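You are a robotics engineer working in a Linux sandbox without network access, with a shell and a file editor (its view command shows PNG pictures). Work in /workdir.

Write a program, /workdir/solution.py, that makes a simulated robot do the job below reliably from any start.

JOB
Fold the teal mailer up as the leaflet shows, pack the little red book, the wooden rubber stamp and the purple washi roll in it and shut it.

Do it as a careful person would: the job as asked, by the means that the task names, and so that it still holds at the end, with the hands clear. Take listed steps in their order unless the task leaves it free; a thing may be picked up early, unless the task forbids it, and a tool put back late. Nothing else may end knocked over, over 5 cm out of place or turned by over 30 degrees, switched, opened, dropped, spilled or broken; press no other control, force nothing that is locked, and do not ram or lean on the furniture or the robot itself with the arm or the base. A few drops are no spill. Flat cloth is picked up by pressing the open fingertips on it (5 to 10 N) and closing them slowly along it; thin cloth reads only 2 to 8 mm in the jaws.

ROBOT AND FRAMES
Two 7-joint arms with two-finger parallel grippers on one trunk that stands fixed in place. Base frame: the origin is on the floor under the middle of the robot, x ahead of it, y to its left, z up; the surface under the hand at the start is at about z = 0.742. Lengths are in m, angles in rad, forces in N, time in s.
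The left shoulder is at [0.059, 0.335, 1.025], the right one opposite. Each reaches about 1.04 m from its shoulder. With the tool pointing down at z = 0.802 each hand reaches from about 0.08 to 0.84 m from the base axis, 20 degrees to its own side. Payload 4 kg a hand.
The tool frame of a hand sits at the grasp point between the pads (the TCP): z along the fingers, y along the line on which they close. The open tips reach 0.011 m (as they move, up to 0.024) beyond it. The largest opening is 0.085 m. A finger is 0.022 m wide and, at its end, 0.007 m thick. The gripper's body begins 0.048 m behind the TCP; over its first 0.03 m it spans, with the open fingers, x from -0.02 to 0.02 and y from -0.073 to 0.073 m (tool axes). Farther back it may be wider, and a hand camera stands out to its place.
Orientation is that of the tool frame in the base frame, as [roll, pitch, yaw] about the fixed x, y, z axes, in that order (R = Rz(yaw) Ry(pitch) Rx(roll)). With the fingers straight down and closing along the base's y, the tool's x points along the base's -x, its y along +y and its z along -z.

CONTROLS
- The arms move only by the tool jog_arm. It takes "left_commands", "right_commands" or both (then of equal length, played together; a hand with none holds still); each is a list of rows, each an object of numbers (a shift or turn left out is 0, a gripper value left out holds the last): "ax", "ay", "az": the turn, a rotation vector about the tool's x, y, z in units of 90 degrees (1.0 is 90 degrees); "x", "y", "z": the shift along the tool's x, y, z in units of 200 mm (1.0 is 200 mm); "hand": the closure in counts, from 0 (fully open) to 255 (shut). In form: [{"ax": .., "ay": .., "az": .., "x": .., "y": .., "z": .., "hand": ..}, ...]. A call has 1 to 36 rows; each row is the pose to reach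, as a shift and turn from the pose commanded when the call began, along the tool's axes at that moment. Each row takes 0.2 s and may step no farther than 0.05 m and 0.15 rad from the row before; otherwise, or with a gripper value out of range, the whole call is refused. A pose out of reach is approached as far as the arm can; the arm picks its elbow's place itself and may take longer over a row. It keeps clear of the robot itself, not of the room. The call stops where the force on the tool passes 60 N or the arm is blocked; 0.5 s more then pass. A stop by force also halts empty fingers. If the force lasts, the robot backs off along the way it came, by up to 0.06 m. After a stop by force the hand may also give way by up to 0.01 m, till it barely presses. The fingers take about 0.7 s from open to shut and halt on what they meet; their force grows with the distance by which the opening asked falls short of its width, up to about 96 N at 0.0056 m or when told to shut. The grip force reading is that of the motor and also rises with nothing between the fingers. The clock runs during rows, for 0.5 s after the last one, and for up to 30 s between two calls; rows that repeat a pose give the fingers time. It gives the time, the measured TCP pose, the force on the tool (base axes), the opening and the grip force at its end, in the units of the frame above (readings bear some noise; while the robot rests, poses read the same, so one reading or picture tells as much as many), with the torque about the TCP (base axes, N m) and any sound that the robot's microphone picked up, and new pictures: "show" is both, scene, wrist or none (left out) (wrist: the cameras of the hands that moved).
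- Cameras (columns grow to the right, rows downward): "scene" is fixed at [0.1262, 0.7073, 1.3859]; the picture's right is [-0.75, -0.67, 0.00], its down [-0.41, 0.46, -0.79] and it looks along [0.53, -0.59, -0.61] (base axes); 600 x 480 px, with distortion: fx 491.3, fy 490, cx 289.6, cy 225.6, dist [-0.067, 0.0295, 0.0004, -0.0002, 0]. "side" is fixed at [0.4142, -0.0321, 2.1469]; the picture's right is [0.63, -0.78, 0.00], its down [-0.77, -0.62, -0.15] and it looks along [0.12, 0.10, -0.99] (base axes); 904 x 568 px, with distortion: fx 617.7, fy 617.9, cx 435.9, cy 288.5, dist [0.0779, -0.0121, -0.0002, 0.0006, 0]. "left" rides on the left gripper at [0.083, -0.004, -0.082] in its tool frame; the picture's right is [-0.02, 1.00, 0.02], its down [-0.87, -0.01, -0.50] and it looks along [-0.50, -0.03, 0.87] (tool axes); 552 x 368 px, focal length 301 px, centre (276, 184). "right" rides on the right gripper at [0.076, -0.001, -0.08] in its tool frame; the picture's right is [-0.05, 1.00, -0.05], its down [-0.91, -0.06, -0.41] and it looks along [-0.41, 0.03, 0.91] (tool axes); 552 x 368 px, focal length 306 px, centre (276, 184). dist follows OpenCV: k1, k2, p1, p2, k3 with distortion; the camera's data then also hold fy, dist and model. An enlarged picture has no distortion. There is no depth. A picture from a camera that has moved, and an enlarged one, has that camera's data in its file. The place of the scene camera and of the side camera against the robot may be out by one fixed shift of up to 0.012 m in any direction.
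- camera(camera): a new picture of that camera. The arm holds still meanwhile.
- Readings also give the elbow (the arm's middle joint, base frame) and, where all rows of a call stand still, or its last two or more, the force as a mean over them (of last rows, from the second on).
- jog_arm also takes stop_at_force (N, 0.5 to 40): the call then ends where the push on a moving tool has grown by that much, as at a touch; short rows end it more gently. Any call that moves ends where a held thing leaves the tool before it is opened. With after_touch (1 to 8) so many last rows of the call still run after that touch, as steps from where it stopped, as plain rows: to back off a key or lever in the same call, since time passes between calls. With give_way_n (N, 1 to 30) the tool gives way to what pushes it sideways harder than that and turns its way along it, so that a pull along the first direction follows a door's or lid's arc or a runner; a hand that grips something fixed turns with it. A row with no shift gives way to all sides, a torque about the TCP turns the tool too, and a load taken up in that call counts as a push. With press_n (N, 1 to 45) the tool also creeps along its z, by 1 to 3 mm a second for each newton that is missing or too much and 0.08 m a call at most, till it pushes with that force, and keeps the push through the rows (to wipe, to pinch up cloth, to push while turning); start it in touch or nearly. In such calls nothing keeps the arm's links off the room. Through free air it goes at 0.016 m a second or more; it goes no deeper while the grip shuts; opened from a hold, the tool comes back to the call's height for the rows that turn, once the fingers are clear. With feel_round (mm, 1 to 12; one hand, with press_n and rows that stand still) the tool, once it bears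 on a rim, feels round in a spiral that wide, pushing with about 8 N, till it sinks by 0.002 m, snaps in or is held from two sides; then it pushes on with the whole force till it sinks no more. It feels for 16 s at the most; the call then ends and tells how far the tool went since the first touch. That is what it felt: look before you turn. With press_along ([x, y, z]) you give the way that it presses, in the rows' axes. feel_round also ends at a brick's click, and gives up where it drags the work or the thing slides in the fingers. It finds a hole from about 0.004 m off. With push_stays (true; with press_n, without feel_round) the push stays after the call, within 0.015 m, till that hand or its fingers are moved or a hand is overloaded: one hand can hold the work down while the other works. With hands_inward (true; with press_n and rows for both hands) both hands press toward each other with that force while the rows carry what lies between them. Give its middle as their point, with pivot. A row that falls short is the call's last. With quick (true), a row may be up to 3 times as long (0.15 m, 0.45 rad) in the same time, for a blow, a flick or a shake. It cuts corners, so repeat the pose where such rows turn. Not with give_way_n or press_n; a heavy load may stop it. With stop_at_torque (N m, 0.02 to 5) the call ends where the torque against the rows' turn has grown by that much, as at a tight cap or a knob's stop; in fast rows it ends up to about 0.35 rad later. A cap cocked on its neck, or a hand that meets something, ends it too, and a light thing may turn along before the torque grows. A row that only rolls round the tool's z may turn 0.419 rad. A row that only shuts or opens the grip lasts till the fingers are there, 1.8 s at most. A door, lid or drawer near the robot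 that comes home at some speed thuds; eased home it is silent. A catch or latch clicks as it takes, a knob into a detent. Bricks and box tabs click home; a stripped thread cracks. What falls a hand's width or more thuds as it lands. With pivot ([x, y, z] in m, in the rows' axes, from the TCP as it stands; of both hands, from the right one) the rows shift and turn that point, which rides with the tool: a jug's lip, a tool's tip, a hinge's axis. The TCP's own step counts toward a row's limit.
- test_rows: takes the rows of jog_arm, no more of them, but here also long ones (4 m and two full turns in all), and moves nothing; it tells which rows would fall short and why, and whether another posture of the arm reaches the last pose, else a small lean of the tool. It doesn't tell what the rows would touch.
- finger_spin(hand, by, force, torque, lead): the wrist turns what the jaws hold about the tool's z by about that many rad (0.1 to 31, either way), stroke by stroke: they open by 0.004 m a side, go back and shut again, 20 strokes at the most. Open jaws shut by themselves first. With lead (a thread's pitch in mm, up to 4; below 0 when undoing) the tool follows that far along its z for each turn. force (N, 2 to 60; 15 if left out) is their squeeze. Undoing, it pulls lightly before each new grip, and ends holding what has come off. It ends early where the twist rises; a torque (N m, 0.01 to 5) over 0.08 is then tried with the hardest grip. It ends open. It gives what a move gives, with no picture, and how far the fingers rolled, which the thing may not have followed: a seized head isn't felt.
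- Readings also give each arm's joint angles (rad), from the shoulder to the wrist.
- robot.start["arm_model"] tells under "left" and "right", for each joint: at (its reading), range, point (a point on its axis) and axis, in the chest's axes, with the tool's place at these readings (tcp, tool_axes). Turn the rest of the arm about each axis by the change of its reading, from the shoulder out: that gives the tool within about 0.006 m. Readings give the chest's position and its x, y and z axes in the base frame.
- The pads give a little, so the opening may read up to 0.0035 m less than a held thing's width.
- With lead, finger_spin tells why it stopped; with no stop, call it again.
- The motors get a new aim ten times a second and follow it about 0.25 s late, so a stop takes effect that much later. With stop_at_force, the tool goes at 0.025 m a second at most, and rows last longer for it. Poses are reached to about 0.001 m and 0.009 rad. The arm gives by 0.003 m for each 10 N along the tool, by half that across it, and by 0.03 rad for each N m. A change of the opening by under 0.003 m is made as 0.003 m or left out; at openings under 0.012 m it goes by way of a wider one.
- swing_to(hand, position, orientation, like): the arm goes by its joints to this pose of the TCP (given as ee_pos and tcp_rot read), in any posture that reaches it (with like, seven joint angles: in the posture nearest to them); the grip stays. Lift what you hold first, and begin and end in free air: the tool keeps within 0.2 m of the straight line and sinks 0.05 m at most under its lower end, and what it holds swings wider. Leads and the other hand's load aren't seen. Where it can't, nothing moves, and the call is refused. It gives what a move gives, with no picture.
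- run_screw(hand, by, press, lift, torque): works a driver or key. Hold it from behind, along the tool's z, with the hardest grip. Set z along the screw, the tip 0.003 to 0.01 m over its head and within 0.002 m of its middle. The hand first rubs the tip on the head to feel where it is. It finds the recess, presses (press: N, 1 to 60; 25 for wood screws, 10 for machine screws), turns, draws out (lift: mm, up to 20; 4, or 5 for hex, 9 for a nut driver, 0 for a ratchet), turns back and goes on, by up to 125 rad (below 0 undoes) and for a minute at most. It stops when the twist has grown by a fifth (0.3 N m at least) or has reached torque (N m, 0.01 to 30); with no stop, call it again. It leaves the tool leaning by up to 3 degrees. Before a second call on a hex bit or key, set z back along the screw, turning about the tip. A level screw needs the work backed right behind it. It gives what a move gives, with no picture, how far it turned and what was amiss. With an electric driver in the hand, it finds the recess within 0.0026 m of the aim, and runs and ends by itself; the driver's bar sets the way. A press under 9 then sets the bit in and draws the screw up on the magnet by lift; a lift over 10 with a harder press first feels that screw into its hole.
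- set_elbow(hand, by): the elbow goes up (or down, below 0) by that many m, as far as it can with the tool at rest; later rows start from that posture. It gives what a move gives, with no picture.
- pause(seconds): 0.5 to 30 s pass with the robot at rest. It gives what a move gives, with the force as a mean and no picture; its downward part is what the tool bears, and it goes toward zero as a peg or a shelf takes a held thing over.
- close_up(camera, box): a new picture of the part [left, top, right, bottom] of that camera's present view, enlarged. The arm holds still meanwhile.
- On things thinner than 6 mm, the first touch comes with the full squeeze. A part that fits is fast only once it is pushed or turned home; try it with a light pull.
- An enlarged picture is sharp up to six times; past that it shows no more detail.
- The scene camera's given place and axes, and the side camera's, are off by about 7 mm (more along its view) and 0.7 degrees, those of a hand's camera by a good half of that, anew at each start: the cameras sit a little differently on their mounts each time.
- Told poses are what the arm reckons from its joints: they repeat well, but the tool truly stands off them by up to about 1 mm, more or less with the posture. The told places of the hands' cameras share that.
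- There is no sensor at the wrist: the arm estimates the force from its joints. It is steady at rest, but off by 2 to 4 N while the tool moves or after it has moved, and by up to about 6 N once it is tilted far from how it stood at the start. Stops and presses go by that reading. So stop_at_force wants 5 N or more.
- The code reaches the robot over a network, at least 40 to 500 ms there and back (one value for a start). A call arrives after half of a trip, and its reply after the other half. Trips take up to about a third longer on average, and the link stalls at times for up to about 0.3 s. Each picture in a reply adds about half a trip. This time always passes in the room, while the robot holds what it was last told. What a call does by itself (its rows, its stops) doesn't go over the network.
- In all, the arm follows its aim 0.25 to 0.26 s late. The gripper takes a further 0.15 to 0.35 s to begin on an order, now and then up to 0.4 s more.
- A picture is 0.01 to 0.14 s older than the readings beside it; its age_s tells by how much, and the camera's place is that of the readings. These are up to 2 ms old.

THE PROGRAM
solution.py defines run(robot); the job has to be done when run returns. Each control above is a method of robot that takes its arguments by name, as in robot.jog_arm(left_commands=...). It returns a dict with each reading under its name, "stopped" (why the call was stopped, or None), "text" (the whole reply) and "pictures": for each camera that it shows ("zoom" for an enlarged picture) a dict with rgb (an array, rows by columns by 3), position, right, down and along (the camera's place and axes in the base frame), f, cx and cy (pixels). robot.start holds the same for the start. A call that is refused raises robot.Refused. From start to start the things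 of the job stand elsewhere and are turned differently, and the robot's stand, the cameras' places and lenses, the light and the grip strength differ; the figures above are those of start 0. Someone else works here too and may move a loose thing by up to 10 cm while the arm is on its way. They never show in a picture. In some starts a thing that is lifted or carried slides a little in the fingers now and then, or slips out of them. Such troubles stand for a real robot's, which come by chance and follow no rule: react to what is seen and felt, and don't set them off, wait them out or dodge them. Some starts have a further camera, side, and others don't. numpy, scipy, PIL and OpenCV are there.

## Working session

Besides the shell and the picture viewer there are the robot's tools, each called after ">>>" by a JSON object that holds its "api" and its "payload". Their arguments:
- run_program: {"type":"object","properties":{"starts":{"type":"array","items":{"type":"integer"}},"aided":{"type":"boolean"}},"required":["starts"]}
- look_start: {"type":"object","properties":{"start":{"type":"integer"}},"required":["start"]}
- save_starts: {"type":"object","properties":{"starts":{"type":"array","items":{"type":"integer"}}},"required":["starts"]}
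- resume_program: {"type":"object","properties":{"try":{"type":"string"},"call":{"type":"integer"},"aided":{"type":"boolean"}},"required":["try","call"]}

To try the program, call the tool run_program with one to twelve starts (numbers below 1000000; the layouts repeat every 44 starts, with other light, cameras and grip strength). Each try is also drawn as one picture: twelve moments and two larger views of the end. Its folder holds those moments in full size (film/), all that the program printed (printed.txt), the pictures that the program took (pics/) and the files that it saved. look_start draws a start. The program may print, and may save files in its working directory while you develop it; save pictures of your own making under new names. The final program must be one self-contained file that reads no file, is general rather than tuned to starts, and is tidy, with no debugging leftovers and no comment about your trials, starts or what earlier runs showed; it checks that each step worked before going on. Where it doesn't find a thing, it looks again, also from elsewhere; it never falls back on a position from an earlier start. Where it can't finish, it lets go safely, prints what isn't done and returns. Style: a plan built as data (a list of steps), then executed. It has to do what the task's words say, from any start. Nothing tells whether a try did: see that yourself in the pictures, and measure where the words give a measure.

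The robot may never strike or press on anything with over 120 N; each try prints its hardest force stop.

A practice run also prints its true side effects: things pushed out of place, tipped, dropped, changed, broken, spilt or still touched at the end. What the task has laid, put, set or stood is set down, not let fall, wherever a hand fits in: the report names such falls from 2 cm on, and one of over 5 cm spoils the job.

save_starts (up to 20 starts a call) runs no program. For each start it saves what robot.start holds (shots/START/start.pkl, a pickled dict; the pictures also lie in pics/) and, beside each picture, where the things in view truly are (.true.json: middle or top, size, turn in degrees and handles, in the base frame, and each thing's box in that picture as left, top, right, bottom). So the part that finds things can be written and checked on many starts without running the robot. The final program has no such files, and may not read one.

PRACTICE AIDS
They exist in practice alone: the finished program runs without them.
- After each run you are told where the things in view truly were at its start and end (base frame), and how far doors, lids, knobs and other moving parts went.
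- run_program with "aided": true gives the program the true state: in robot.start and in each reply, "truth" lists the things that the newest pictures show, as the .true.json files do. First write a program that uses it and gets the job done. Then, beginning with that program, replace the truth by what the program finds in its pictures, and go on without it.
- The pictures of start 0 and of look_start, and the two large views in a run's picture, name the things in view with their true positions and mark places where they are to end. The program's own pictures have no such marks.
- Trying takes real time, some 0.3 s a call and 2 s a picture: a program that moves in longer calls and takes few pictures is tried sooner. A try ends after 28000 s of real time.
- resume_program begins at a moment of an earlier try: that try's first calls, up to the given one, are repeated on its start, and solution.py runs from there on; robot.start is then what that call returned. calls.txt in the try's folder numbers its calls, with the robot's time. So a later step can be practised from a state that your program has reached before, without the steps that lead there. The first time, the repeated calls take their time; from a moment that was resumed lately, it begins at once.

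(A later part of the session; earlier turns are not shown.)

```bash
cd /workdir && cat src/d_fold.py
```

```text
# ---------------------------------------------------------------- ways of handling card

def moved(pose, by):
    return pose._replace(tcp=pose.tcp + by)


def drawn_back(pose, by):
    return moved(pose, -by * pose.rotation[:, 2])


def travel(job, height=130, **goals):
    """Up, across and down to a pose, with one hand or both."""
    paths = {}
    for hand, goal in goals.items():
        now = job.hands.asked(hand)
        paths[hand] = [pose._replace(tcp=pose.tcp + Z * max(0, height - tips_of(pose)[2])) for pose in (now, goal)] + [goal]
    job.hands.go_freely(paths)


def travel_round(job, **goals):
    """Up, out to the hand's own side where it has room to turn, and in and down to a pose."""
    paths = {}
    for hand, goal in goals.items():
        raised = [pose._replace(tcp=pose.tcp + Z * max(0, 100 - tips_of(pose)[2])) for pose in (job.hands.asked(hand), goal)]
        aside = [pose._replace(tcp=pose.tcp + SIDE[hand] * Y * max(0, 230 - SIDE[hand] * (pose.tcp - 60 * pose.rotation[:, 2])[1])) for pose in raised]
        paths[hand] = [raised[0], *aside, raised[1], goal]
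    job.hands.go_freely(paths)


def over(spot, rotation, width, height):
    """The pose with the lowest edge of the fingertips at this height over a spot."""
    lowest = HALF_FINGER * abs(rotation[2, 0]) + (width / 2 + TIP) * abs(rotation[2, 1])
    return tips_at((*spot, height + lowest), rotation, width)


def press(job, hand, force):
    """Lower a hand that is in touch, or nearly, till it bears down with this force."""
    for _ in range(5):
        missing = force - job.hands.force(hand)[2]
        if missing < 4:
            return
        job.hands.go(hand, job.hands.shifted(hand, -Z * min(8, 0.5 * missing)), step=4)


def hold_down(job, hand, force=25):
    """Press the fingertips, which stand a little over the card, down on it."""
    pose = job.hands.asked(hand)
    job.hands.go(hand, over(tips_of(pose)[:2], pose.rotation, pose.width, CARD - 0.4 * force), step=5)
    press(job, hand, force)


def let_go(job, hand, height=15):
    hands = job.hands
    sunk = hands.tips(hand)[2] - tips_of(hands.asked(hand))[2]
    hands.go(hand, hands.shifted(hand, Z * (sunk + height)), step=12)


def pad_at(point, toward, rotation, width):
    """The pose that puts the end of the pad which faces this way at the point."""
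    across = rotation[:, 1] * np.sign(rotation[:, 1] @ toward)
    return tips_at(point + across * width / 2, rotation, width)


class Edge(namedtuple("Edge", "panel spot inward rotation width")):
    """Where a pad takes a flat panel by a cut edge, and how the hand stands for it."""

    def pad(self, point):
        return pad_at(point, self.inward, self.rotation, self.width)

    def beside(self, gap, height):
        return self.pad(np.append(self.spot, height) - self.inward * gap)


def lift_by_edge(job, hand, edge, push, angle):
    """Press a pad against a cut edge, raise the panel by it and let it sink back as far as it will."""
    hands, inward = job.hands, edge.inward
    hands.go(hand, edge.beside(6, -0.8), edge.beside(3, -0.8), step=5)
    free, depth = hands.force(hand), -3.0
    for _ in range(8):
        missing = push - (free - hands.force(hand)) @ inward
        if missing < 1:
            break
        depth += np.clip(0.9 * missing, 2, 7)
        hands.go(hand, edge.beside(-depth, -0.8), step=3)
    given = depth + (hands.tips(hand) - tips_of(hands.asked(hand))) @ inward
    crease = job.mailer.crease(edge.panel, edge.spot)
    crease = crease._replace(point=crease.point + inward * given)
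    contact = np.append(edge.spot, -0.5) + inward * depth
    way = [(0, a) for a in spread(1, angle, 3)] + [(5, angle - 7), (15, angle - 17), (30, angle - 27)]
    hands.go(hand, *[edge.pad(crease.carry(contact - inward * away, a)) for away, a in way], step=15)


def start_crease(job, hand, edge, push, angle, enough):
    """Lift a flat panel till it stays far enough off the table for a finger to get behind it."""
    for harder in (0, 2, 4):
        lift_by_edge(job, hand, edge, push + harder, angle + 2 * harder)
        job.mailer.bend[edge.panel] = 2 * enough
        if job.stands(edge.panel, enough, 70):
            return
        travel(job, 100, **{hand: edge.beside(8, 15)})
    raise Failed(f"the {edge.panel} wall would not lift")


def against(crease, angle, radius, rotation):
    """The pose in which the shut fingertips bear on a panel's back."""
    ahead = crease.ahead(angle)
    stand_out = max(finger_stands_out(rotation, s * rotation[:, 1], ahead) for s in (1, -1))
    return tips_at(crease.back_face(angle, radius) - ahead * stand_out, rotation)


def behind_edge(crease, angle, radius, overlap):
    """Where a pad's end is that overlaps a rising panel's edge, and bears on its back once it is past upright."""
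    if angle < 90:
        return crease.back_face(angle, radius) - overlap * Z
    return crease.back_face(angle, radius - overlap)


def crease_down(job, hand, pose_at, angle, last):
    """Press a wall over, slowly as the card yields, and keep it there till its crease has set."""
    hands = job.hands
    for _ in range(16):
        if np.linalg.norm(hands.force(hand)) < 32:
            angle = min(angle + 5, last)
        hands.go(hand, pose_at(angle), step=1.5, rest=2)
        if angle == last:
            break
    hands.go(hand, pose_at(angle), rest=25)


def hold_front_wall(job, hand):
    """Take the mailer by its front wall, from the other hand if that holds it."""
    hands, other, s = job.hands, OTHER[hand], SIDE[hand]

    def astride(width):
        return tips_at((-59.7, 42 * s, 45), stance(90 * s, (-1, 25 * s)), width)

    ready = moved(astride(44), -8 * X if job.mailer.bend["front"] < 86 else 0)
    if job.holder:
        travel_round(job, **{hand: ready})
    else:
        hands.go(hand, moved(ready, (-70, 120 * s, 90)), moved(ready, (-40, 0, 60)), moved(ready, 40 * Z), ready)
    hands.go(hand, *map(astride, spread(40, 0.7, 5)), rest=4)
    if job.holder:
        hands.go(other, hands.shifted(other, width=30), rest=4)
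    hands.go(hand, hands.shifted(hand, -4 * Z))
    job.holder = hand
    job.look()


def leave_front_wall(job):
    hands, hand = job.hands, job.holder
    hands.go(hand, hands.shifted(hand, 3 * Z), hands.shifted(hand, 3 * Z, 30), rest=4)
    hands.go(hand, hands.shifted(hand, 45 * Z), hands.shifted(hand, (-70, 0, 70)), hands.shifted(hand, (-70, 170 * SIDE[hand], 90)))
    job.holder = None


# ---------------------------------------------------------------- the folds

FACING = 20


def square_up(job):
    """Push the flat blank by two corners till it faces the robot, within easy reach and clear of the tray."""
    hands, mailer = job.hands, job.mailer
    x, y, z = mailer.origin
    goal = np.array([max(425, min(x - 22, job.tray[0] - 75)), max(np.clip(y, 230, 270), job.tray[1] + 355), z])
    for _ in range(3):
        start, yaw = mailer.origin.copy(), mailer.yaw
        if abs(FACING - yaw) < 3 and np.all(np.abs(goal - start) < (12, 20, 99)):
            return
        stages = [Mailer(start + (goal - start) * part, yaw + (FACING - yaw) * part) for part in spread(0, 1, 0.1)]
        ready, paths = {}, {}
        for hand, s in SIDE.items():
            inward = X * np.sign(stages[5].from_base(stages[6].to_base((0, 158 * s, 0)))[0])
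            rotation = stance(0, 20 * inward[:2])
            pushing = over((-72 * inward[0], 159 * s), rotation, 0, 0.3)
            ready[hand] = pushing._replace(tcp=pushing.tcp + (-6 * inward[0], 5 * s, 14.7))
            path = [ready[hand]._replace(tcp=ready[hand].tcp - 14.7 * Z)]
            path += [Pose(mailer.from_base(stage.to_base(pushing.tcp)), turn(Z, stage.yaw - yaw) @ rotation, 0) for stage in stages]
            paths[hand] = path + [path[-1]._replace(tcp=path[-1].tcp + 5 * (s * Y - inward) + up * Z) for up in (0, 50)]
        travel(job, 60, **ready)
        hands.go_together(paths, step=12)
        job.look()
    raise Failed("the blank would not turn")


def raise_front(job):
    hands, mailer = job.hands, job.mailer
    edge = Edge("front", (-132, -30), X, stance(-90, (-7, 0)), 45)
    travel(job, 60, left=over((38, 12), stance(90, (0, 32)), 0, 10), right=edge.beside(8, 15))
    hold_down(job, "left", 30)
    job.look()
    start_crease(job, "right", edge, 9, 65, 14)
    crease, start = mailer.crease("front", edge.spot), mailer.bend["front"]

    def push(angle, away=0):
        part = np.interp(angle, (40, 100), (0, 1))
        tip = behind_edge(crease, angle, 70, 12) - X * away - Y * 12 * part
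        return pad_at(tip, X, stance(-90, (-7, -17 * part)), edge.width)

    hands.go("right", push(start, 14), push(start, 3), *[push(a) for a in spread(start, 150, 6)], step=20)
    crease_down(job, "right", push, 150, 175)
    hands.go("right", *[push(a) for a in spread(165, 65, 10)])
    mailer.bend.update({"front": 92, "left front ear": -44, "right front ear": -44})
    job.check("front", 72, 110)


def raise_back(job):
    hands, mailer = job.hands, job.mailer
    inward = np.array([-cos(19), -sin(19), 0])
    edge = Edge("back", (234.5, 103), inward, stance(109, -7 * inward[:2]), 45)
    let_go(job, "left")
    travel(job, 100, right=over((-15, 5), stance(180, (-10, -15)), 0, 10), left=edge.beside(8, 15))
    hold_down(job, "right")
    job.look()
    start_crease(job, "left", edge, 6, 56, 5)
    crease, start = mailer.crease("back", edge.spot), mailer.bend["back"] + 0.6 * mailer.bend["lid"]

    def push(angle, away=0, up=0):
        part = np.interp(angle, (25, 70), (0, 1))
        tip = behind_edge(crease, angle, 172, 14) + (away, 0, up)
        return pad_at(tip, inward, stance(109 - 19 * part, (7, 2 + 23 * part)), edge.width)

    hands.go("left", push(start, 16), push(start, 4), *[push(a) for a in spread(start, 98, 4)], step=20, rest=12)
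    hands.go("left", *[push(a) for a in spread(90, 56, 8)], push(56, 25, 30))
    mailer.bend["back"] = 44
    job.check("back", 30, 70)


def overfold_back(job):
    hands, mailer = job.hands, job.mailer
    crease, start = mailer.crease("back", (0, 10)), mailer.bend["back"] + 0.7 * mailer.bend["lid"]

    def leaning(angle):
        return stance(90, (np.interp(angle, (40, 100, 130, 160), (-5, 20, 20, 0)), 10))

    def by_flap(angle, away=(0, 0, 0)):
        return tips_at(behind_edge(crease, angle, 251, 18) + BACKING * X + away, leaning(angle))

    def on_back(angle, radius):
        return against(crease, angle, radius, leaning(angle))

    let_go(job, "right")
    travel(job, 100, right=over((0, -172), stance(-90, (0, -30)), 70, 10), left=by_flap(start, (30, 110, -50)))
    hold_down(job, "right")
    job.look()
    hands.go("left", by_flap(start, (30, 0, 0)), *[by_flap(a) for a in spread(start, 90, 6)],
             *[on_back(a, 233) for a in spread(96, 126, 6)], on_back(128, 140), on_back(128, 60))
    crease_down(job, "left", lambda angle: on_back(angle, 60), 135, 180)
    hands.go("left", *[on_back(a, 60) for a in spread(165, 125, 10)], on_back(120, 140), *[on_back(a, 233) for a in spread(116, 68, 8)])
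    mailer.bend.update({"back": 96, "lid": -10, "left back ear": -45, "right back ear": -45})
    let_go(job, "right")
    job.check("back", 70, 110)


def slide_mailer(job, x, y, yaw, from_tray):
    """Slide the mailer by its front wall to where both arms have room at its sides."""
    hands, mailer = job.hands, job.mailer
    held = hands.asked(job.holder)
    hands.go(job.holder, moved(held, 4 * Z))
    mailer.origin[:2], mailer.yaw = (x, max(y, job.tray[1] + from_tray)), yaw
    hands.go(job.holder, moved(held, 4 * Z), moved(held, 4 * Z), held, step=12)
    job.look()


def at_ear(hand, wall, angle, radius=44):
    """The pose in which the side of the shut fingers bears on an ear, low down."""
    s, outward = SIDE[hand], PANELS[wall].out
    crease = Crease(59 * outward + 95 * s * Y + 27 * Z, s * Y, -outward)
    lean = np.interp(angle, (0, 120), (-12, -10) if wall == "back" else (14, 5))
    return against(crease, angle, radius, stance(12 * s, (lean, 54 * s)))


def fold_ear(job, hand, wall):
    """Sweep an ear round till it lies against its wall, so that it springs back to square."""
    hands, name = job.hands, f"{hand} {wall} ear"
    way = [(0, 85), (-34, 88), (-50, 68), (-40, 50), *[(a, np.interp(a, (-30, 120), (47, 40))) for a in spread(-30, 176, 8)]]
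    back = [*[(a, 40) for a in spread(166, 76, 10)], (30, 90)]
    for _ in range(2):
        hands.go(hand, *[at_ear(hand, wall, *place) for place in way], step=20, rest=22)
        hands.go(hand, *[at_ear(hand, wall, *place) for place in back])
        job.mailer.bend[name] = 97
        if job.stands(name, 60, 130):
            return
    raise Failed(f"the {name} would not stay in")


def fold_ears(job, hand):
    outside = at_ear(hand, "back", 15, 100)
    travel_round(job, **{hand: outside})
    job.look()
    if job.mailer.bend["back"] > 85:
        inside = [tips_at((x, 84 * SIDE[hand], 42), outside.rotation) for x in (15, 54, 30)]
        job.hands.go(hand, *inside, outside, step=20)
        job.mailer.bend["back"] = 83
        job.look()
    fold_ear(job, hand, "back")
    fold_ear(job, hand, "front")


def square_back_wall(job, hand):
    """Folding its ears leaves the back wall leaning out: push it upright again by a wing of the lid."""
    s = SIDE[hand]

    def push(angle):
        return pad_at(job.mailer.bent(back=angle).spot(hand + " wing", (208, 132 * s, 0)), -X, stance(90 * s, (0, 35 * s)), 45)

    travel_round(job, **{hand: moved(push(68), 60 * s * Y)})
    job.look()
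    job.hands.go(hand, *[push(a) for a in spread(68, 89, 3)], rest=2)
    job.hands.go(hand, push(82), moved(push(82), 60 * s * Y))
    job.mailer.bend["back"] = 89
    job.check("back", 78, 100)


def behind_side_wall(mailer, hand, angle):
    """The pose in which the back of the inner finger bears on the free edge of a rising side wall."""
    s = SIDE[hand]
    rotation = stance(0, (0, s * np.interp(angle, (45, 75), (38, 20))))
    edge = mailer.crease(hand + " outer", (-20, 0)).back_face(angle, 153)
    overlap = np.interp(angle, (40, 80), (25, 18))
    tip = edge + overlap * rotation[:, 2] - s * BACKING * rotation[:, 1]
    return pad_at(tip, s * Y, rotation, np.interp(angle, (25, 70), (0, 75)))


def raise_side(job, hand):
    """Tip the mailer by its front wall, so that a finger gets under the side wall, and swing the wall up."""
    hands, mailer, s = job.hands, job.mailer, SIDE[hand]
    held, far_edge = hands.asked(job.holder), Crease(-98.2 * s * Y, s * Y, Z)
    level, tipped = (Pose(far_edge.carry(held.tcp + 4 * Z, a), turn(X, s * a) @ held.rotation, held.width) for a in (0, 7))
    under = behind_side_wall(mailer, hand, 12.5)
    beside = moved(under, 25 * s * Y)
    travel_round(job, **{hand: moved(beside, 25 * Z)})
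    job.look()
    hands.go_together({job.holder: [level, tipped], hand: [moved(beside, 25 * Z), beside, beside, under]}, step=8)
    hands.go(job.holder, level, held, step=4)
    hands.go(hand, *[behind_side_wall(mailer, hand, a) for a in spread(15, 90, 4)])
    mailer.bend.update({hand + " outer": 85, hand + " top": 6, hand + " inner": 6})
    job.check(hand + " outer", 55, 115)


def roll_side(job, hand):
    """Bend the inner wall over with one finger, pinch it to the outer wall and press its tabs home."""
    hands, mailer, s = job.hands, job.mailer, SIDE[hand]

    def roll(angle):
        inner = Crease(np.array([-20, s * np.interp(angle, (0, 120), (98.2, 91.6)), np.interp(angle, (60, 140), (79, 75.5))]), Z, -s * Y)
        lean = np.interp(angle, (90, 150), (20, -7))
        rotation = stance(0, (np.interp(angle, (0, 80), (0, -8)), lean * s))
        ahead = inner.ahead(angle)
        tip = inner.back_face(angle, 61) - ahead * finger_stands_out(rotation, s * rotation[:, 1], ahead)
        return pad_at(tip, s * Y, rotation, (100 - s * tip[1]) / cos(lean) - 37 * sin(min(lean, 0)) if angle > 80 else 75)

    pinch = tips_at((-20, 97 * s, 21), stance(0, (-8, -7 * s)), 10)
    guide = pad_at((-10, 92.5 * s, 19), s * Y, stance(0, (-20, 0)), 13.5)
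    home = hands.clicks + 2
    hands.go(hand, *map(roll, spread(10, 90, 8)), *map(roll, spread(94, 144, 4)), step=20)
    for force in (22, 32, 42):
        hands.go(hand, *map(roll, spread(147, 180, 3)), pinch, rest=5)
        job.lock({"front": 90, **{f"{hand} {part}": 90 for part in ("outer", "front ear", "back ear")}, hand + " top": 73, hand + " inner": 107})
        job.look()
        hands.go(hand, pinch._replace(width=guide.width), rest=3)
        hands.go(hand, guide, moved(guide, -12 * Z), step=2)
        press(job, hand, force)
        hands.go(hand, hands.asked(hand), rest=4)
        hands.go(hand, guide, guide._replace(width=35), rest=4)
        if hands.clicks >= home:
            break
    else:
        raise Failed(f"the tabs of the {hand} wall did not click home")
    hands.go(hand, hands.shifted(hand, 70 * Z), tips_at((-40, 240 * s, 120), stance(0, (0, 15 * s))), step=25)
    job.lock({hand + " top": 90, hand + " inner": 90})
    job.look()
```

```bash
cd /workdir && cat src/f_shut.py; cat dev/dry.py; cat dev/t5.py dev/data.py
```

```text
# ---------------------------------------------------------------- shutting

def fold_wing(job, hand):
    """Roll a wing round with one finger and pinch it toward the lid, so that it springs back to square."""
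    hands, mailer, s, name = job.hands, job.mailer, SIDE[hand], hand + " wing"
    crease = mailer.crease(name, (188, 0))
    rotation = turn(Y, 90 - mailer.bend["back"] - mailer.bend["lid"]) @ stance(90 * s, (0, 55 * s))
    back = rotation[:, 1] * np.sign(rotation[:, 1] @ crease.up)

    def roll(angle, radius=None):
        ahead = crease.ahead(angle)
        tip = crease.back_face(angle, radius or np.interp(angle, (80, 150), (48, 32))) - ahead * finger_stands_out(rotation, back, ahead)
        width = (tip - crease.point) @ crease.up + CARD / 2 + np.interp(angle, (95, 125), (14, 0)) if angle > 90 else 64
        return pad_at(tip, -crease.up, rotation, width)

    travel_round(job, **{hand: moved(roll(-20), 70 * s * Y)})
    job.look()
    for _ in range(2):
        hands.go(hand, *map(roll, spread(-20, 100, 8)), *map(roll, spread(105, 160, 5)), step=20, rest=24)
        hands.go(hand, *map(roll, spread(150, 70, 8)), roll(40, 110))
        mailer.bend[name] = 93
        if job.stands(name, 84, 120):
            return
    job.check(name, 78, 120)


def at_flap(mailer, hand, width, **bends):
    """Where a hand is that has the tuck flap between its fingers, from the side."""
    s, state = SIDE[hand], mailer.bent(**bends)
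    along = state.crease("flap").along(state.bend["flap"])
    camera, fingers = s * Y * sin(18) - along * cos(18), -s * Y * cos(18) - along * sin(18)
    return tips_at(state.spot("flap", (293, 60 * s, CARD / 2)), np.column_stack([camera, np.cross(fingers, camera), fingers]), width)


def hold_flap(job, hand):
    """Take the lid by its tuck flap, from the other hand if that holds it."""
    hands, mailer = job.hands, job.mailer
    astride = at_flap(mailer, hand, 60)
    hands.go_freely({hand: [drawn_back(astride, 100), drawn_back(astride, 50)]})
    job.look()
    hands.go(hand, *[at_flap(mailer, hand, width) for width in spread(60, 0.7, 6)], step=20, rest=4)
    if job.holder:
        leave_flap(job, 30)
    job.holder = hand
    job.look()


def leave_flap(job, width):
    """Draw the fingers off over the flap's corner, away from the wing."""
    hands, hand = job.hands, job.holder
    along = job.mailer.crease("flap").along(job.mailer.bend["flap"])
    hands.go(hand, hands.shifted(hand, width=width), rest=5)
    hands.go(hand, *[moved(drawn_back(hands.asked(hand), by), min(by, 20) * along) for by in (8, 16, 24, 40, 100)])
    job.holder = None


def back_the_box(job, hand, y, z, lean):
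    """Set the shut fingers against the back wall, so that the box cannot slide away."""
    s = SIDE[hand]
    backing = tips_at((72, y, z), stance(8, lean))
    job.hands.go_freely({hand: [moved(backing, (20, 200 * s - backing.tcp[1], 110)), moved(backing, (20, 140 * s - backing.tcp[1], 0)), moved(backing, 20 * X)]})
    job.look()
    job.hands.go(hand, backing, step=8)


def stop_backing(job, hand):
    s, backing = SIDE[hand], job.hands.asked(hand)
    job.hands.go(hand, moved(backing, 12 * X), moved(backing, (20, 140 * s - backing.tcp[1], 0)), moved(backing, (20, 200 * s - backing.tcp[1], 110)))


def fold_flap(job):
    """Bend the flap and the lid together, so that their creases balance."""
    mailer = job.mailer
    back_the_box(job, "left", 80, 30, (3, 54))
    stages = [dict(flap=flap, lid=np.interp(flap, (0, 16, 88), (mailer.bend["lid"], mailer.bend["lid"] + 14, 16))) for flap in spread(0, 88, 4)]
    job.hands.go("right", *[moved(at_flap(mailer, "right", 0.7, **bends), -Z) for bends in stages], rest=5)
    if job.hands.width("right") < CARD / 2:
        raise Failed("the tuck flap slipped out of the fingers")
    job.lock({"lid": 15, "flap": 89})
    stop_backing(job, "left")
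    job.look()
    job.locked -= {"lid", "flap"}


def astride_ridge(mailer, lid, flap, slack=0):
    """Where the left hand is that has one fingertip on the tuck flap and one on the lid."""
    state, lean = mailer.bent(lid=lid, flap=flap), np.interp(lid, (36, 65), (12, -11))
    rotation, on_flap = stance(90, (lean, 0)), state.spot("flap", (283, -20, 0))
    inward = state.crease("lid").ahead(lid)
    width = (state.spot("lid", (186, 0, 0)) - on_flap) @ inward / (rotation[:, 1] @ inward)
    return pad_at(on_flap, X, rotation, width + slack)


def tuck_flap_in(job):
    """The left hand lowers the lid and squeezes the flap in behind the front wall; the right backs the box."""
    hands, mailer = job.hands, job.mailer
    astride = astride_ridge(mailer, mailer.bend["lid"], mailer.bend["flap"], 8)
    hands.go_freely({"left": [moved(astride, (0, 190, 50)), moved(astride, 50 * Z), moved(astride, 15 * Z)]})
    hands.go("left", astride, step=5)
    leave_flap(job, 10)
    job.look()
    back_the_box(job, "right", -30, 50, (17, -40))
    stages = [(lid, np.interp(lid, (mailer.bend["lid"], 42), (mailer.bend["flap"], 113))) for lid in spread(mailer.bend["lid"], 65, 1.5)]
    hands.go("left", *[astride_ridge(mailer, lid, flap, np.interp(lid, (16, 40), (8, 0))) for lid, flap in stages if lid < 53])
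    if np.linalg.norm(hands.force("left")) > 22:
        raise Failed("the lid is caught on the way down")
    mailer.bend.update(lid=50, flap=109)
    job.look()
    hands.go("left", *[astride_ridge(mailer, lid, flap) for lid, flap in stages if lid >= 53])
    mailer.bend.update(lid=64, flap=108)
    job.check("lid", 55, 75)


def press_lid_home(job):
    hands, mailer = job.hands, job.mailer

    def on_lid(lid, width=78):
        rotation = stance(90, (np.interp(lid, (65, 85), (-11, 0)), 0))
        return pad_at(mailer.bent(lid=lid).spot("lid", (186, -20, 0)), -X, rotation, width)

    hands.go("left", *[on_lid(66, width) for width in spread(hands.asked("left").width, 78, 4)], rest=2)
    hands.go("left", *map(on_lid, spread(66, 90, 2)))
    stop_backing(job, "right")
    mailer.bend.update(lid=86, flap=94)
    job.look()
    above = over((-40, 0), stance(90), 0, 100)
    hands.go("left", hands.shifted("left", 30 * Z), above, rest=4)
    hands.go("left", moved(above, -35 * Z), step=5, rest=14)
    mailer.bend.update(lid=90, flap=90)
    hands.go("left", above, moved(above, (0, 100, 100)), step=15)
    job.check("lid", 86, 96)
    job.check("flap", 80, 110)
"""offline reach / clearance check: python3 dev/dry.py [x y yaw] ; uses solution.py's make_job/PLAN"""
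import sys, pickle, numpy as np, importlib.util
from scipy.spatial.transform import Rotation as Rot
np.set_printoptions(precision=2,suppress=True,linewidth=170)
def load(path='/workdir/solution.py'):
    spec=importlib.util.spec_from_file_location('sol',path); S=importlib.util.module_from_spec(spec); spec.loader.exec_module(S); return S
S=load()
def rod(a,t):
    K=np.array([[0,-a[2],a[1]],[a[2],0,-a[0]],[-a[1],a[0],0]]); return np.eye(3)+np.sin(t)*K+(1-np.cos(t))*K@K
class Arm:
    def __init__(s,m,chest):
        s.at=np.array(m['at']); s.lim=np.array(m['range']); s.P=(np.array(m['point'])+chest)*1000; s.A=np.array(m['axis']); s.A/=np.linalg.norm(s.A,axis=1)[:,None]
        s.t=(np.array(m['tcp'])+chest)*1000; s.R=np.array(m['tool_axes']).T; s.q=s.at.copy()
    def fk(s,q):
        R=np.eye(3); t=np.zeros(3); P=[];A=[]
        for i in range(7):
            P.append(R@s.P[i]+t); A.append(R@s.A[i]); Q=rod(s.A[i],q[i]-s.at[i]); t=t+R@(s.P[i]-Q@s.P[i]); R=R@Q
        return R@s.t+t,R@s.R,np.array(P),np.array(A)
    def ik(s,p,R,sd):
        q=s.q
        for it in range(14):
            t,Q,P,A=s.fk(q); e=np.r_[(p-t)/300,Rot.from_matrix(R@Q.T).as_rotvec()]
            J=np.r_[np.cross(A,t-P).T/300,A.T]
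            Ji=J.T@np.linalg.inv(J@J.T+2e-3*np.eye(6))
            g=np.zeros(7)
            if it<8:
                g[:3]=np.cross(A[:3],P[3]-P[:3])@np.array([0,0.3*sd,1])/400*0.05
                g+=0.3*(np.clip(s.lim[:,0]+0.2-q,0,9)-np.clip(q-s.lim[:,1]+0.2,0,9))*[1,1,1,0,1,1,1]
            d=Ji@e+(np.eye(7)-Ji@J)@g; q=np.clip(q+d*min(1,0.15/max(abs(d).max(),1e-9)),s.lim[:,0],s.lim[:,1]); q[3]=max(q[3],0.2)
        s.q=q; t,Q,s.pts,A=s.fk(q)
        return np.linalg.norm(p-t),np.minimum(q-s.lim[:,0],s.lim[:,1]-q)
def parts(w):
    w=max(w,0); e=S.tip_reach(w); h=w/2; out={}
    def box(n,x,y,z): out[n]=(np.array([np.mean(x),np.mean(y),np.mean(z)]),np.eye(3),np.abs([np.ptp(x),np.ptp(y),np.ptp(z)])/2)
    def bar(n,a,b,hx,ht):
        a=np.array([0,*a]);b=np.array([0,*b]); d=(b-a)/np.linalg.norm(b-a); out[n]=((a+b)/2,np.column_stack([[1,0,0],np.cross(d,[1,0,0]),d]),np.array([hx,ht,np.linalg.norm(b-a)/2+3]))
    for s in (1,-1):
        box(f'pad{s}',(-11,11),(s*h,s*(h+7)),(e-37.5,e)); box(f'backing{s}',(-7,7),(s*(h+7),s*(h+12)),(e-40,e-9))
        box(f'knuckle{s}',(-14,14),(s*(h+3),s*(h+31)),(e-50,e-38))
        f=w/85; bar(f'link{s}',(s*(h+26),e-43),(s*(55+13*np.sin(f*1.7)),-58-25*f),15,6); bar(f'inner{s}',(s*(h+8),e-44),(s*12.7,-76),19,5)
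    box('palm',(-15,15),(-30,30),(-90,-50)); box('block',(-52,-30),(-16,16),(-118,-77)); box('camera',(66,100),(-16,16),(-108,-72)); box('module',(38,86),(-45,45),(-156,-128))
    return out
G=np.array([[a,b,c] for a in (-1,-.5,0,.5,1) for b in (-1,-.5,0,.5,1) for c in (-1,-.66,-.33,0,.33,.66,1) if max(abs(a),abs(b),abs(c))==1])
def cloud(p,R,w):
    out={n:(c+(G*hs)@Q.T)@R.T+p for n,(c,Q,hs) in parts(w).items()}
    a=np.linspace(0,6.28,20); out['body']=np.array([[40*np.cos(t),40*np.sin(t),z] for t in a for z in np.arange(-95,-350,-15)])@R.T+p
    return out
def sdf(pts,p,R,w):
    q=(pts-p)@R; best=(1e9,'')
    for n,(c,Q,hs) in parts(w).items():
        d=np.abs((q-c)@Q)-hs; v=(np.linalg.norm(np.maximum(d,0),axis=1)+np.minimum(d.max(1),0)).min(); best=min(best,(v,n))
    d=np.c_[np.hypot(q[:,0],q[:,1])-41,np.abs(q[:,2]+225)-130]; v=(np.linalg.norm(np.maximum(d,0),axis=1)+np.minimum(d.max(1),0)).min()
    return min(best,(v,'body'))
import cv2
PP={}
for n,pn in S.PANELS.items():
    o=pn.outline; g=np.array([[a,b] for a in np.arange(o[:,0].min(),o[:,0].max(),5) for b in np.arange(o[:,1].min(),o[:,1].max(),5) if cv2.pointPolygonTest(o.astype(np.float32),(a,b),False)>=0])
    e=np.vstack([np.linspace(a,b,int(np.linalg.norm(a-b)/4)+2) for a,b in zip(o,np.roll(o,1,0))]); g=np.vstack([g,e]); PP[n]=np.c_[g,np.full(len(g),1.5)]
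class Fake:
    class Refused(Exception): pass
    def __init__(s,start=0):
        s.start=pickle.load(open(f'/workdir/shots/{start}/start.pkl','rb')); s.t=0; s.job=None
        s.arm={h:Arm(s.start['arm_model'][h],np.array(s.start['chest position'])) for h in S.SIDE}
        s.pose={h:[np.array(s.start[h+'_ee_pos'])*1000,Rot.from_euler('xyz',s.start[h+'_tcp_rot']).as_matrix(),85] for h in S.SIDE}
        s.cmd={h:list(v) for h,v in s.pose.items()}; s.anchor={h:None for h in S.SIDE}
    def place(s,h,p,R,w):
        s.cmd[h]=[p,R,w]; z0=s.job.mailer.origin[2]; low=p[2]+R[2,2]*S.tip_reach(w)-11*abs(R[2,0])-(w/2+7)*abs(R[2,1])-z0; q=p.copy()
        if low<-3: q[2]+=3-low
        elif low<-1.15:
            q[2]-=low
            if s.anchor[h] is None: s.anchor[h]=p.copy()
            d=(p-s.anchor[h])*[1,1,0]; n=np.linalg.norm(d)
            if n>6: q-=d/n*(n-6)*0.8
        else: s.anchor[h]=None
        s.pose[h]=[q,R,w]
    def reply(s):
        r={'stopped':None,'text':'click','clock':round(s.t,1),'pictures':{}}
        for h,(p,R,w) in s.pose.items():
            r.update({h+'_ee_pos':p/1000,h+'_tcp_rot':Rot.from_matrix(R).as_euler('xyz'),h+'_gripper_width':(2.7 if abs(w-.7)<.1 else w)/1000,h+'_gripper_force':20,h+'_elbow':[0,0,2],h+'_wrist_force':(p-s.cmd[h][0])*[1.7,1.7,1.3],h+'_wrist_torque':[0,0,0],h+'_joint angles':s.arm[h].q})
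        return r
    def pause(s,seconds): s.t+=seconds; return s.reply()
    def jog_arm(s,left_commands=None,right_commands=None,**kw):
        C={h:c for h,c in (('left',left_commands),('right',right_commands)) if c}; base={h:list(s.cmd[h]) for h in C}; M=s.job.mailer
        hh=(1e9,''); tab=(1e9,''); lim=(9,''); short=0; hit={}; pl=M.placements(); pts={n:M.to_base(PP[n]@pl[n][0].T+pl[n][1]) for n in PP}; N=len(next(iter(C.values()))); j6=9; aa=999
        for i in range(N):
            for h,c in C.items():
                r=c[i]; p0,R0,_=base[h]; p=p0+R0@np.array([r['x'],r['y'],r['z']])*200; R=R0@Rot.from_rotvec(np.array([r['ax'],r['ay'],r['az']])*np.pi/2).as_matrix()
                assert np.linalg.norm(p-s.cmd[h][0])<50.01 and Rot.from_matrix(R.T@s.cmd[h][1]).magnitude()<0.1501
                s.place(h,p,R,85*(1-r['hand']/255))
                e,m=s.arm[h].ik(p,R,S.SIDE[h]); short=max(short,e); lim=min(lim,(round(float(m.min()),2),f'{h[0]}j{m.argmin()+1}')); j6=min(j6,abs(s.arm[h].q[5]))
            sk={}
            for h,a in s.arm.items():
                t,Q,P,_=a.fk(a.q); sk[h]=(np.vstack([np.linspace(P[1],P[3],12),np.linspace(P[3],P[5],16)]),np.linspace(P[5],t-Q[:,2]*150,8))
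            aa=min(aa,*(np.linalg.norm(sk[h][0][:,None]-np.vstack(sk[S.OTHER[h]])[None],axis=2).min()-110 for h in sk))
            for h in C:
                cl=cloud(*s.pose[h])
                for n,c in cl.items():
                    if not n.startswith(('pad','back')): tab=min(tab,(round(c[:,2].min()-M.origin[2]),n))
                allp=np.vstack(list(cl.values())); v,n2=sdf(allp,*s.pose[S.OTHER[h]])
                if v<hh[0]: hh=(round(v),min((sdf(c,*s.pose[S.OTHER[h]])[0],n) for n,c in cl.items())[1]+'/'+n2 if v<30 else '')
                for n,c in pts.items():
                    v,n2=sdf(c,*s.pose[h])
                    if v<6 and (n not in hit or v<hit[n][0]): hit[n]=(round(v-1.5),n2,i)
        s.t+=N*0.2+0.9
        msg=f"  t={s.t:5.1f} {'+'.join(h[0] for h in C)} n={N:2d}"
        if hh[0]<30: msg+=f' HANDS {hh}'
        if aa<40: msg+=f' HANDS-ARMS {aa:.0f}'
        if tab[0]<15: msg+=f' TABLE {tab}'
        if lim[0]<0.2 or short>1: msg+=f' LIMIT {lim} short {short:.0f}'
        if j6<0.15: msg+=f' j6={j6:.2f}'
        if hit: msg+=' '+' '.join(f'{n}:{v[0]}({v[1]}@{v[2]})' for n,v in hit.items())
        if len(msg)>20: print(msg)
        return s.reply()
if __name__=='__main__':
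    a=[float(v) for v in sys.argv[1:]]; x,y,yaw=(a+[480,200,0][len(a):])[:3]; first,last=(int(a[3]),int(a[4])) if len(a)>3 else (0,99)
    f=Fake(); job=S.DryJob(f); f.job=job; job.mailer.origin=np.array([x,y,742.]); job.mailer.yaw=yaw; job.tray=np.array([x+75,y-365,750])
    job.things={n:S.Thing(np.array([tx,y-295+ty,764.]),a,*sz,1) for n,tx,ty,a,sz in [('book',690,0,85,(80,60,16)),('stamp',570,15,95,(48,42,17)),('roll',330,-100,0,(52,52,16))]}
    S.spot_thing=lambda *a:True; S.holds=lambda j:True; S.seat_in_hand=lambda j,n:np.zeros(3); job.eyes.view=lambda c:None; job.eyes.tracker.felt_table=lambda h:None
    if first>=19: job.tray[1]=y-295
    import io,contextlib
    for i,st in enumerate(S.PLAN):
        if i>last: break
        if st.action.__name__ in S.DRY_SKIP: continue
        with contextlib.redirect_stdout(io.StringIO() if i<first else sys.stdout):
            print(i,st.what); st.action(job,*st.arguments)
    print('time',f.t)
# replay finds
import sys; sys.path.insert(0,'dev'); from data import *
for a in sys.argv[1:]:
    face={}; print('\n#',a); n=0
    for f in sorted(glob.glob(f'runs/{a}/find_*.pkl'))[:12]:
        L=pickle.load(open(f,'rb')); k=L['name']; t=L['truth']; r=S.find_thing(unpack(L['view']),S.LOOKS[k],face.get(k),L['foot'],L['reach'])
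        if r and L['reach']>50: face[k]=r.face
        print(f[-20:].split('_')[-2],k,r and f'{r.match:.2f}',r and t and np.round([*(r.top[:2]-np.array(t['centre'][:2])*1000),r.width-t['size'][1]*1000],1),end=' | ')
"""labelled looks of earlier runs"""
import sys,glob,os,re,json,pickle,types,numpy as np,cv2
np.set_printoptions(precision=1,suppress=True,linewidth=200)
S=types.ModuleType('S'); exec(compile('\n'.join(open(f).read() for f in sorted(glob.glob('/workdir/src/*.py'))),'src','exec'),S.__dict__)
def picture(f):
    p=json.load(open(f[:-4]+'.json')); p['rgb']=cv2.imread(f)[...,::-1]; c=os.path.basename(f)[:-4].split('_')[1]
    return S.View('scene' if c=='zoom' else c,p,None)
def elbow(hand,pose):
    s=S.SIDE[hand]; sh=np.array([59,335*s,1025.]); w=pose.tcp-pose.rotation[:,2]*310; d=np.linalg.norm(w-sh); n=(w-sh)/d; L1,L2=421,314
    a=(L1**2-L2**2+d*d)/(2*d); h=np.sqrt(max(L1**2-a*a,0)); u=np.array([0,0.4*s,1]); u=u-n*(u@n); u/=np.linalg.norm(u); return sh+a*n+h*u
def looks(run,start):
    d=f'/workdir/runs/{run:03d}_start{start}'; calls=[l for l in open(d+'/calls.txt') if re.match(r'\s*\d+',l)]
    ispic=[('camera' in l or 'close_up' in l) for l in calls]; allp=sorted(glob.glob(d+'/pics/*.png')); pics=[f for f in allp if not os.path.basename(f).startswith('000')]
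    step={}; cur=0; fn=''
    for l in open(d+'/log.txt'):
        if l.startswith('== '): cur=int(l.split()[1])
        elif 'LOOK' in l: step[int(l.split()[0])]=(cur,fn)
        elif re.match(r'\d+ \d+s',l): fn=l.split()[2]
    for f in sorted(glob.glob(d+'/look_*.pkl')):
        c=int(f[-7:-4]); L=pickle.load(open(f,'rb')); n=sum(ispic[:c]); k=0
        while c and ispic[c-1-k]: k+=1
        L['files']=pics[n-k:n][:3] if c else [f for f in allp if os.path.basename(f).startswith('000') and 'side' not in f]
        L['call']=c; L['step']=step.get(c); L['poses']={h:S.Pose(*p) for h,p in L['poses'].items()}
        L['shape']=np.vstack([S.arm_shape(h,p,elbow(h,p)) for h,p in L['poses'].items()]); yield L
def short(n): return ''.join(w[0] for w in n.split()) if ' ' in n else n
def draw(views,mailer,shape,w=780):
    out=[]
    for v in views:
        k=w/v.size[0]; im=cv2.resize(v.rgb.astype(np.uint8)[...,::-1],None,fx=k,fy=k); pa,P,A=S.Solid(mailer).edges(v,np.ones(len(S.RIM_PANEL),bool),shape); o=S.edge_offsets(v,P,A,2.5)
        for p,x in zip(v.pixels(P),o): cv2.circle(im,tuple(np.int32((p+.5)*k*8)),12,(0,255,0) if abs(x)<1 else (0,255,255) if x==x else (0,0,255),-1,cv2.LINE_AA,3)
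        out.append(cv2.copyMakeBorder(im,0,int(w*.8)+1-im.shape[0],0,0,0))
    return out
NAMES={'book':'little red book','stamp':'wooden rubber stamp','roll':'purple washi roll'}
def shot(i):
    s=pickle.load(open(f'/workdir/shots/{i}/start.pkl','rb'))
    T={t['name']:t for f in glob.glob(f'/workdir/shots/{i}/pics/*.true.json') for t in (lambda j:j if isinstance(j,list) else j['things'])(json.load(open(f)))}
    return s,T
def unpack(d):
    v=S.View.__new__(S.View); v.__dict__.update(d); v.rgb=cv2.imdecode(d['rgb'],1).astype(np.float32); return v
```

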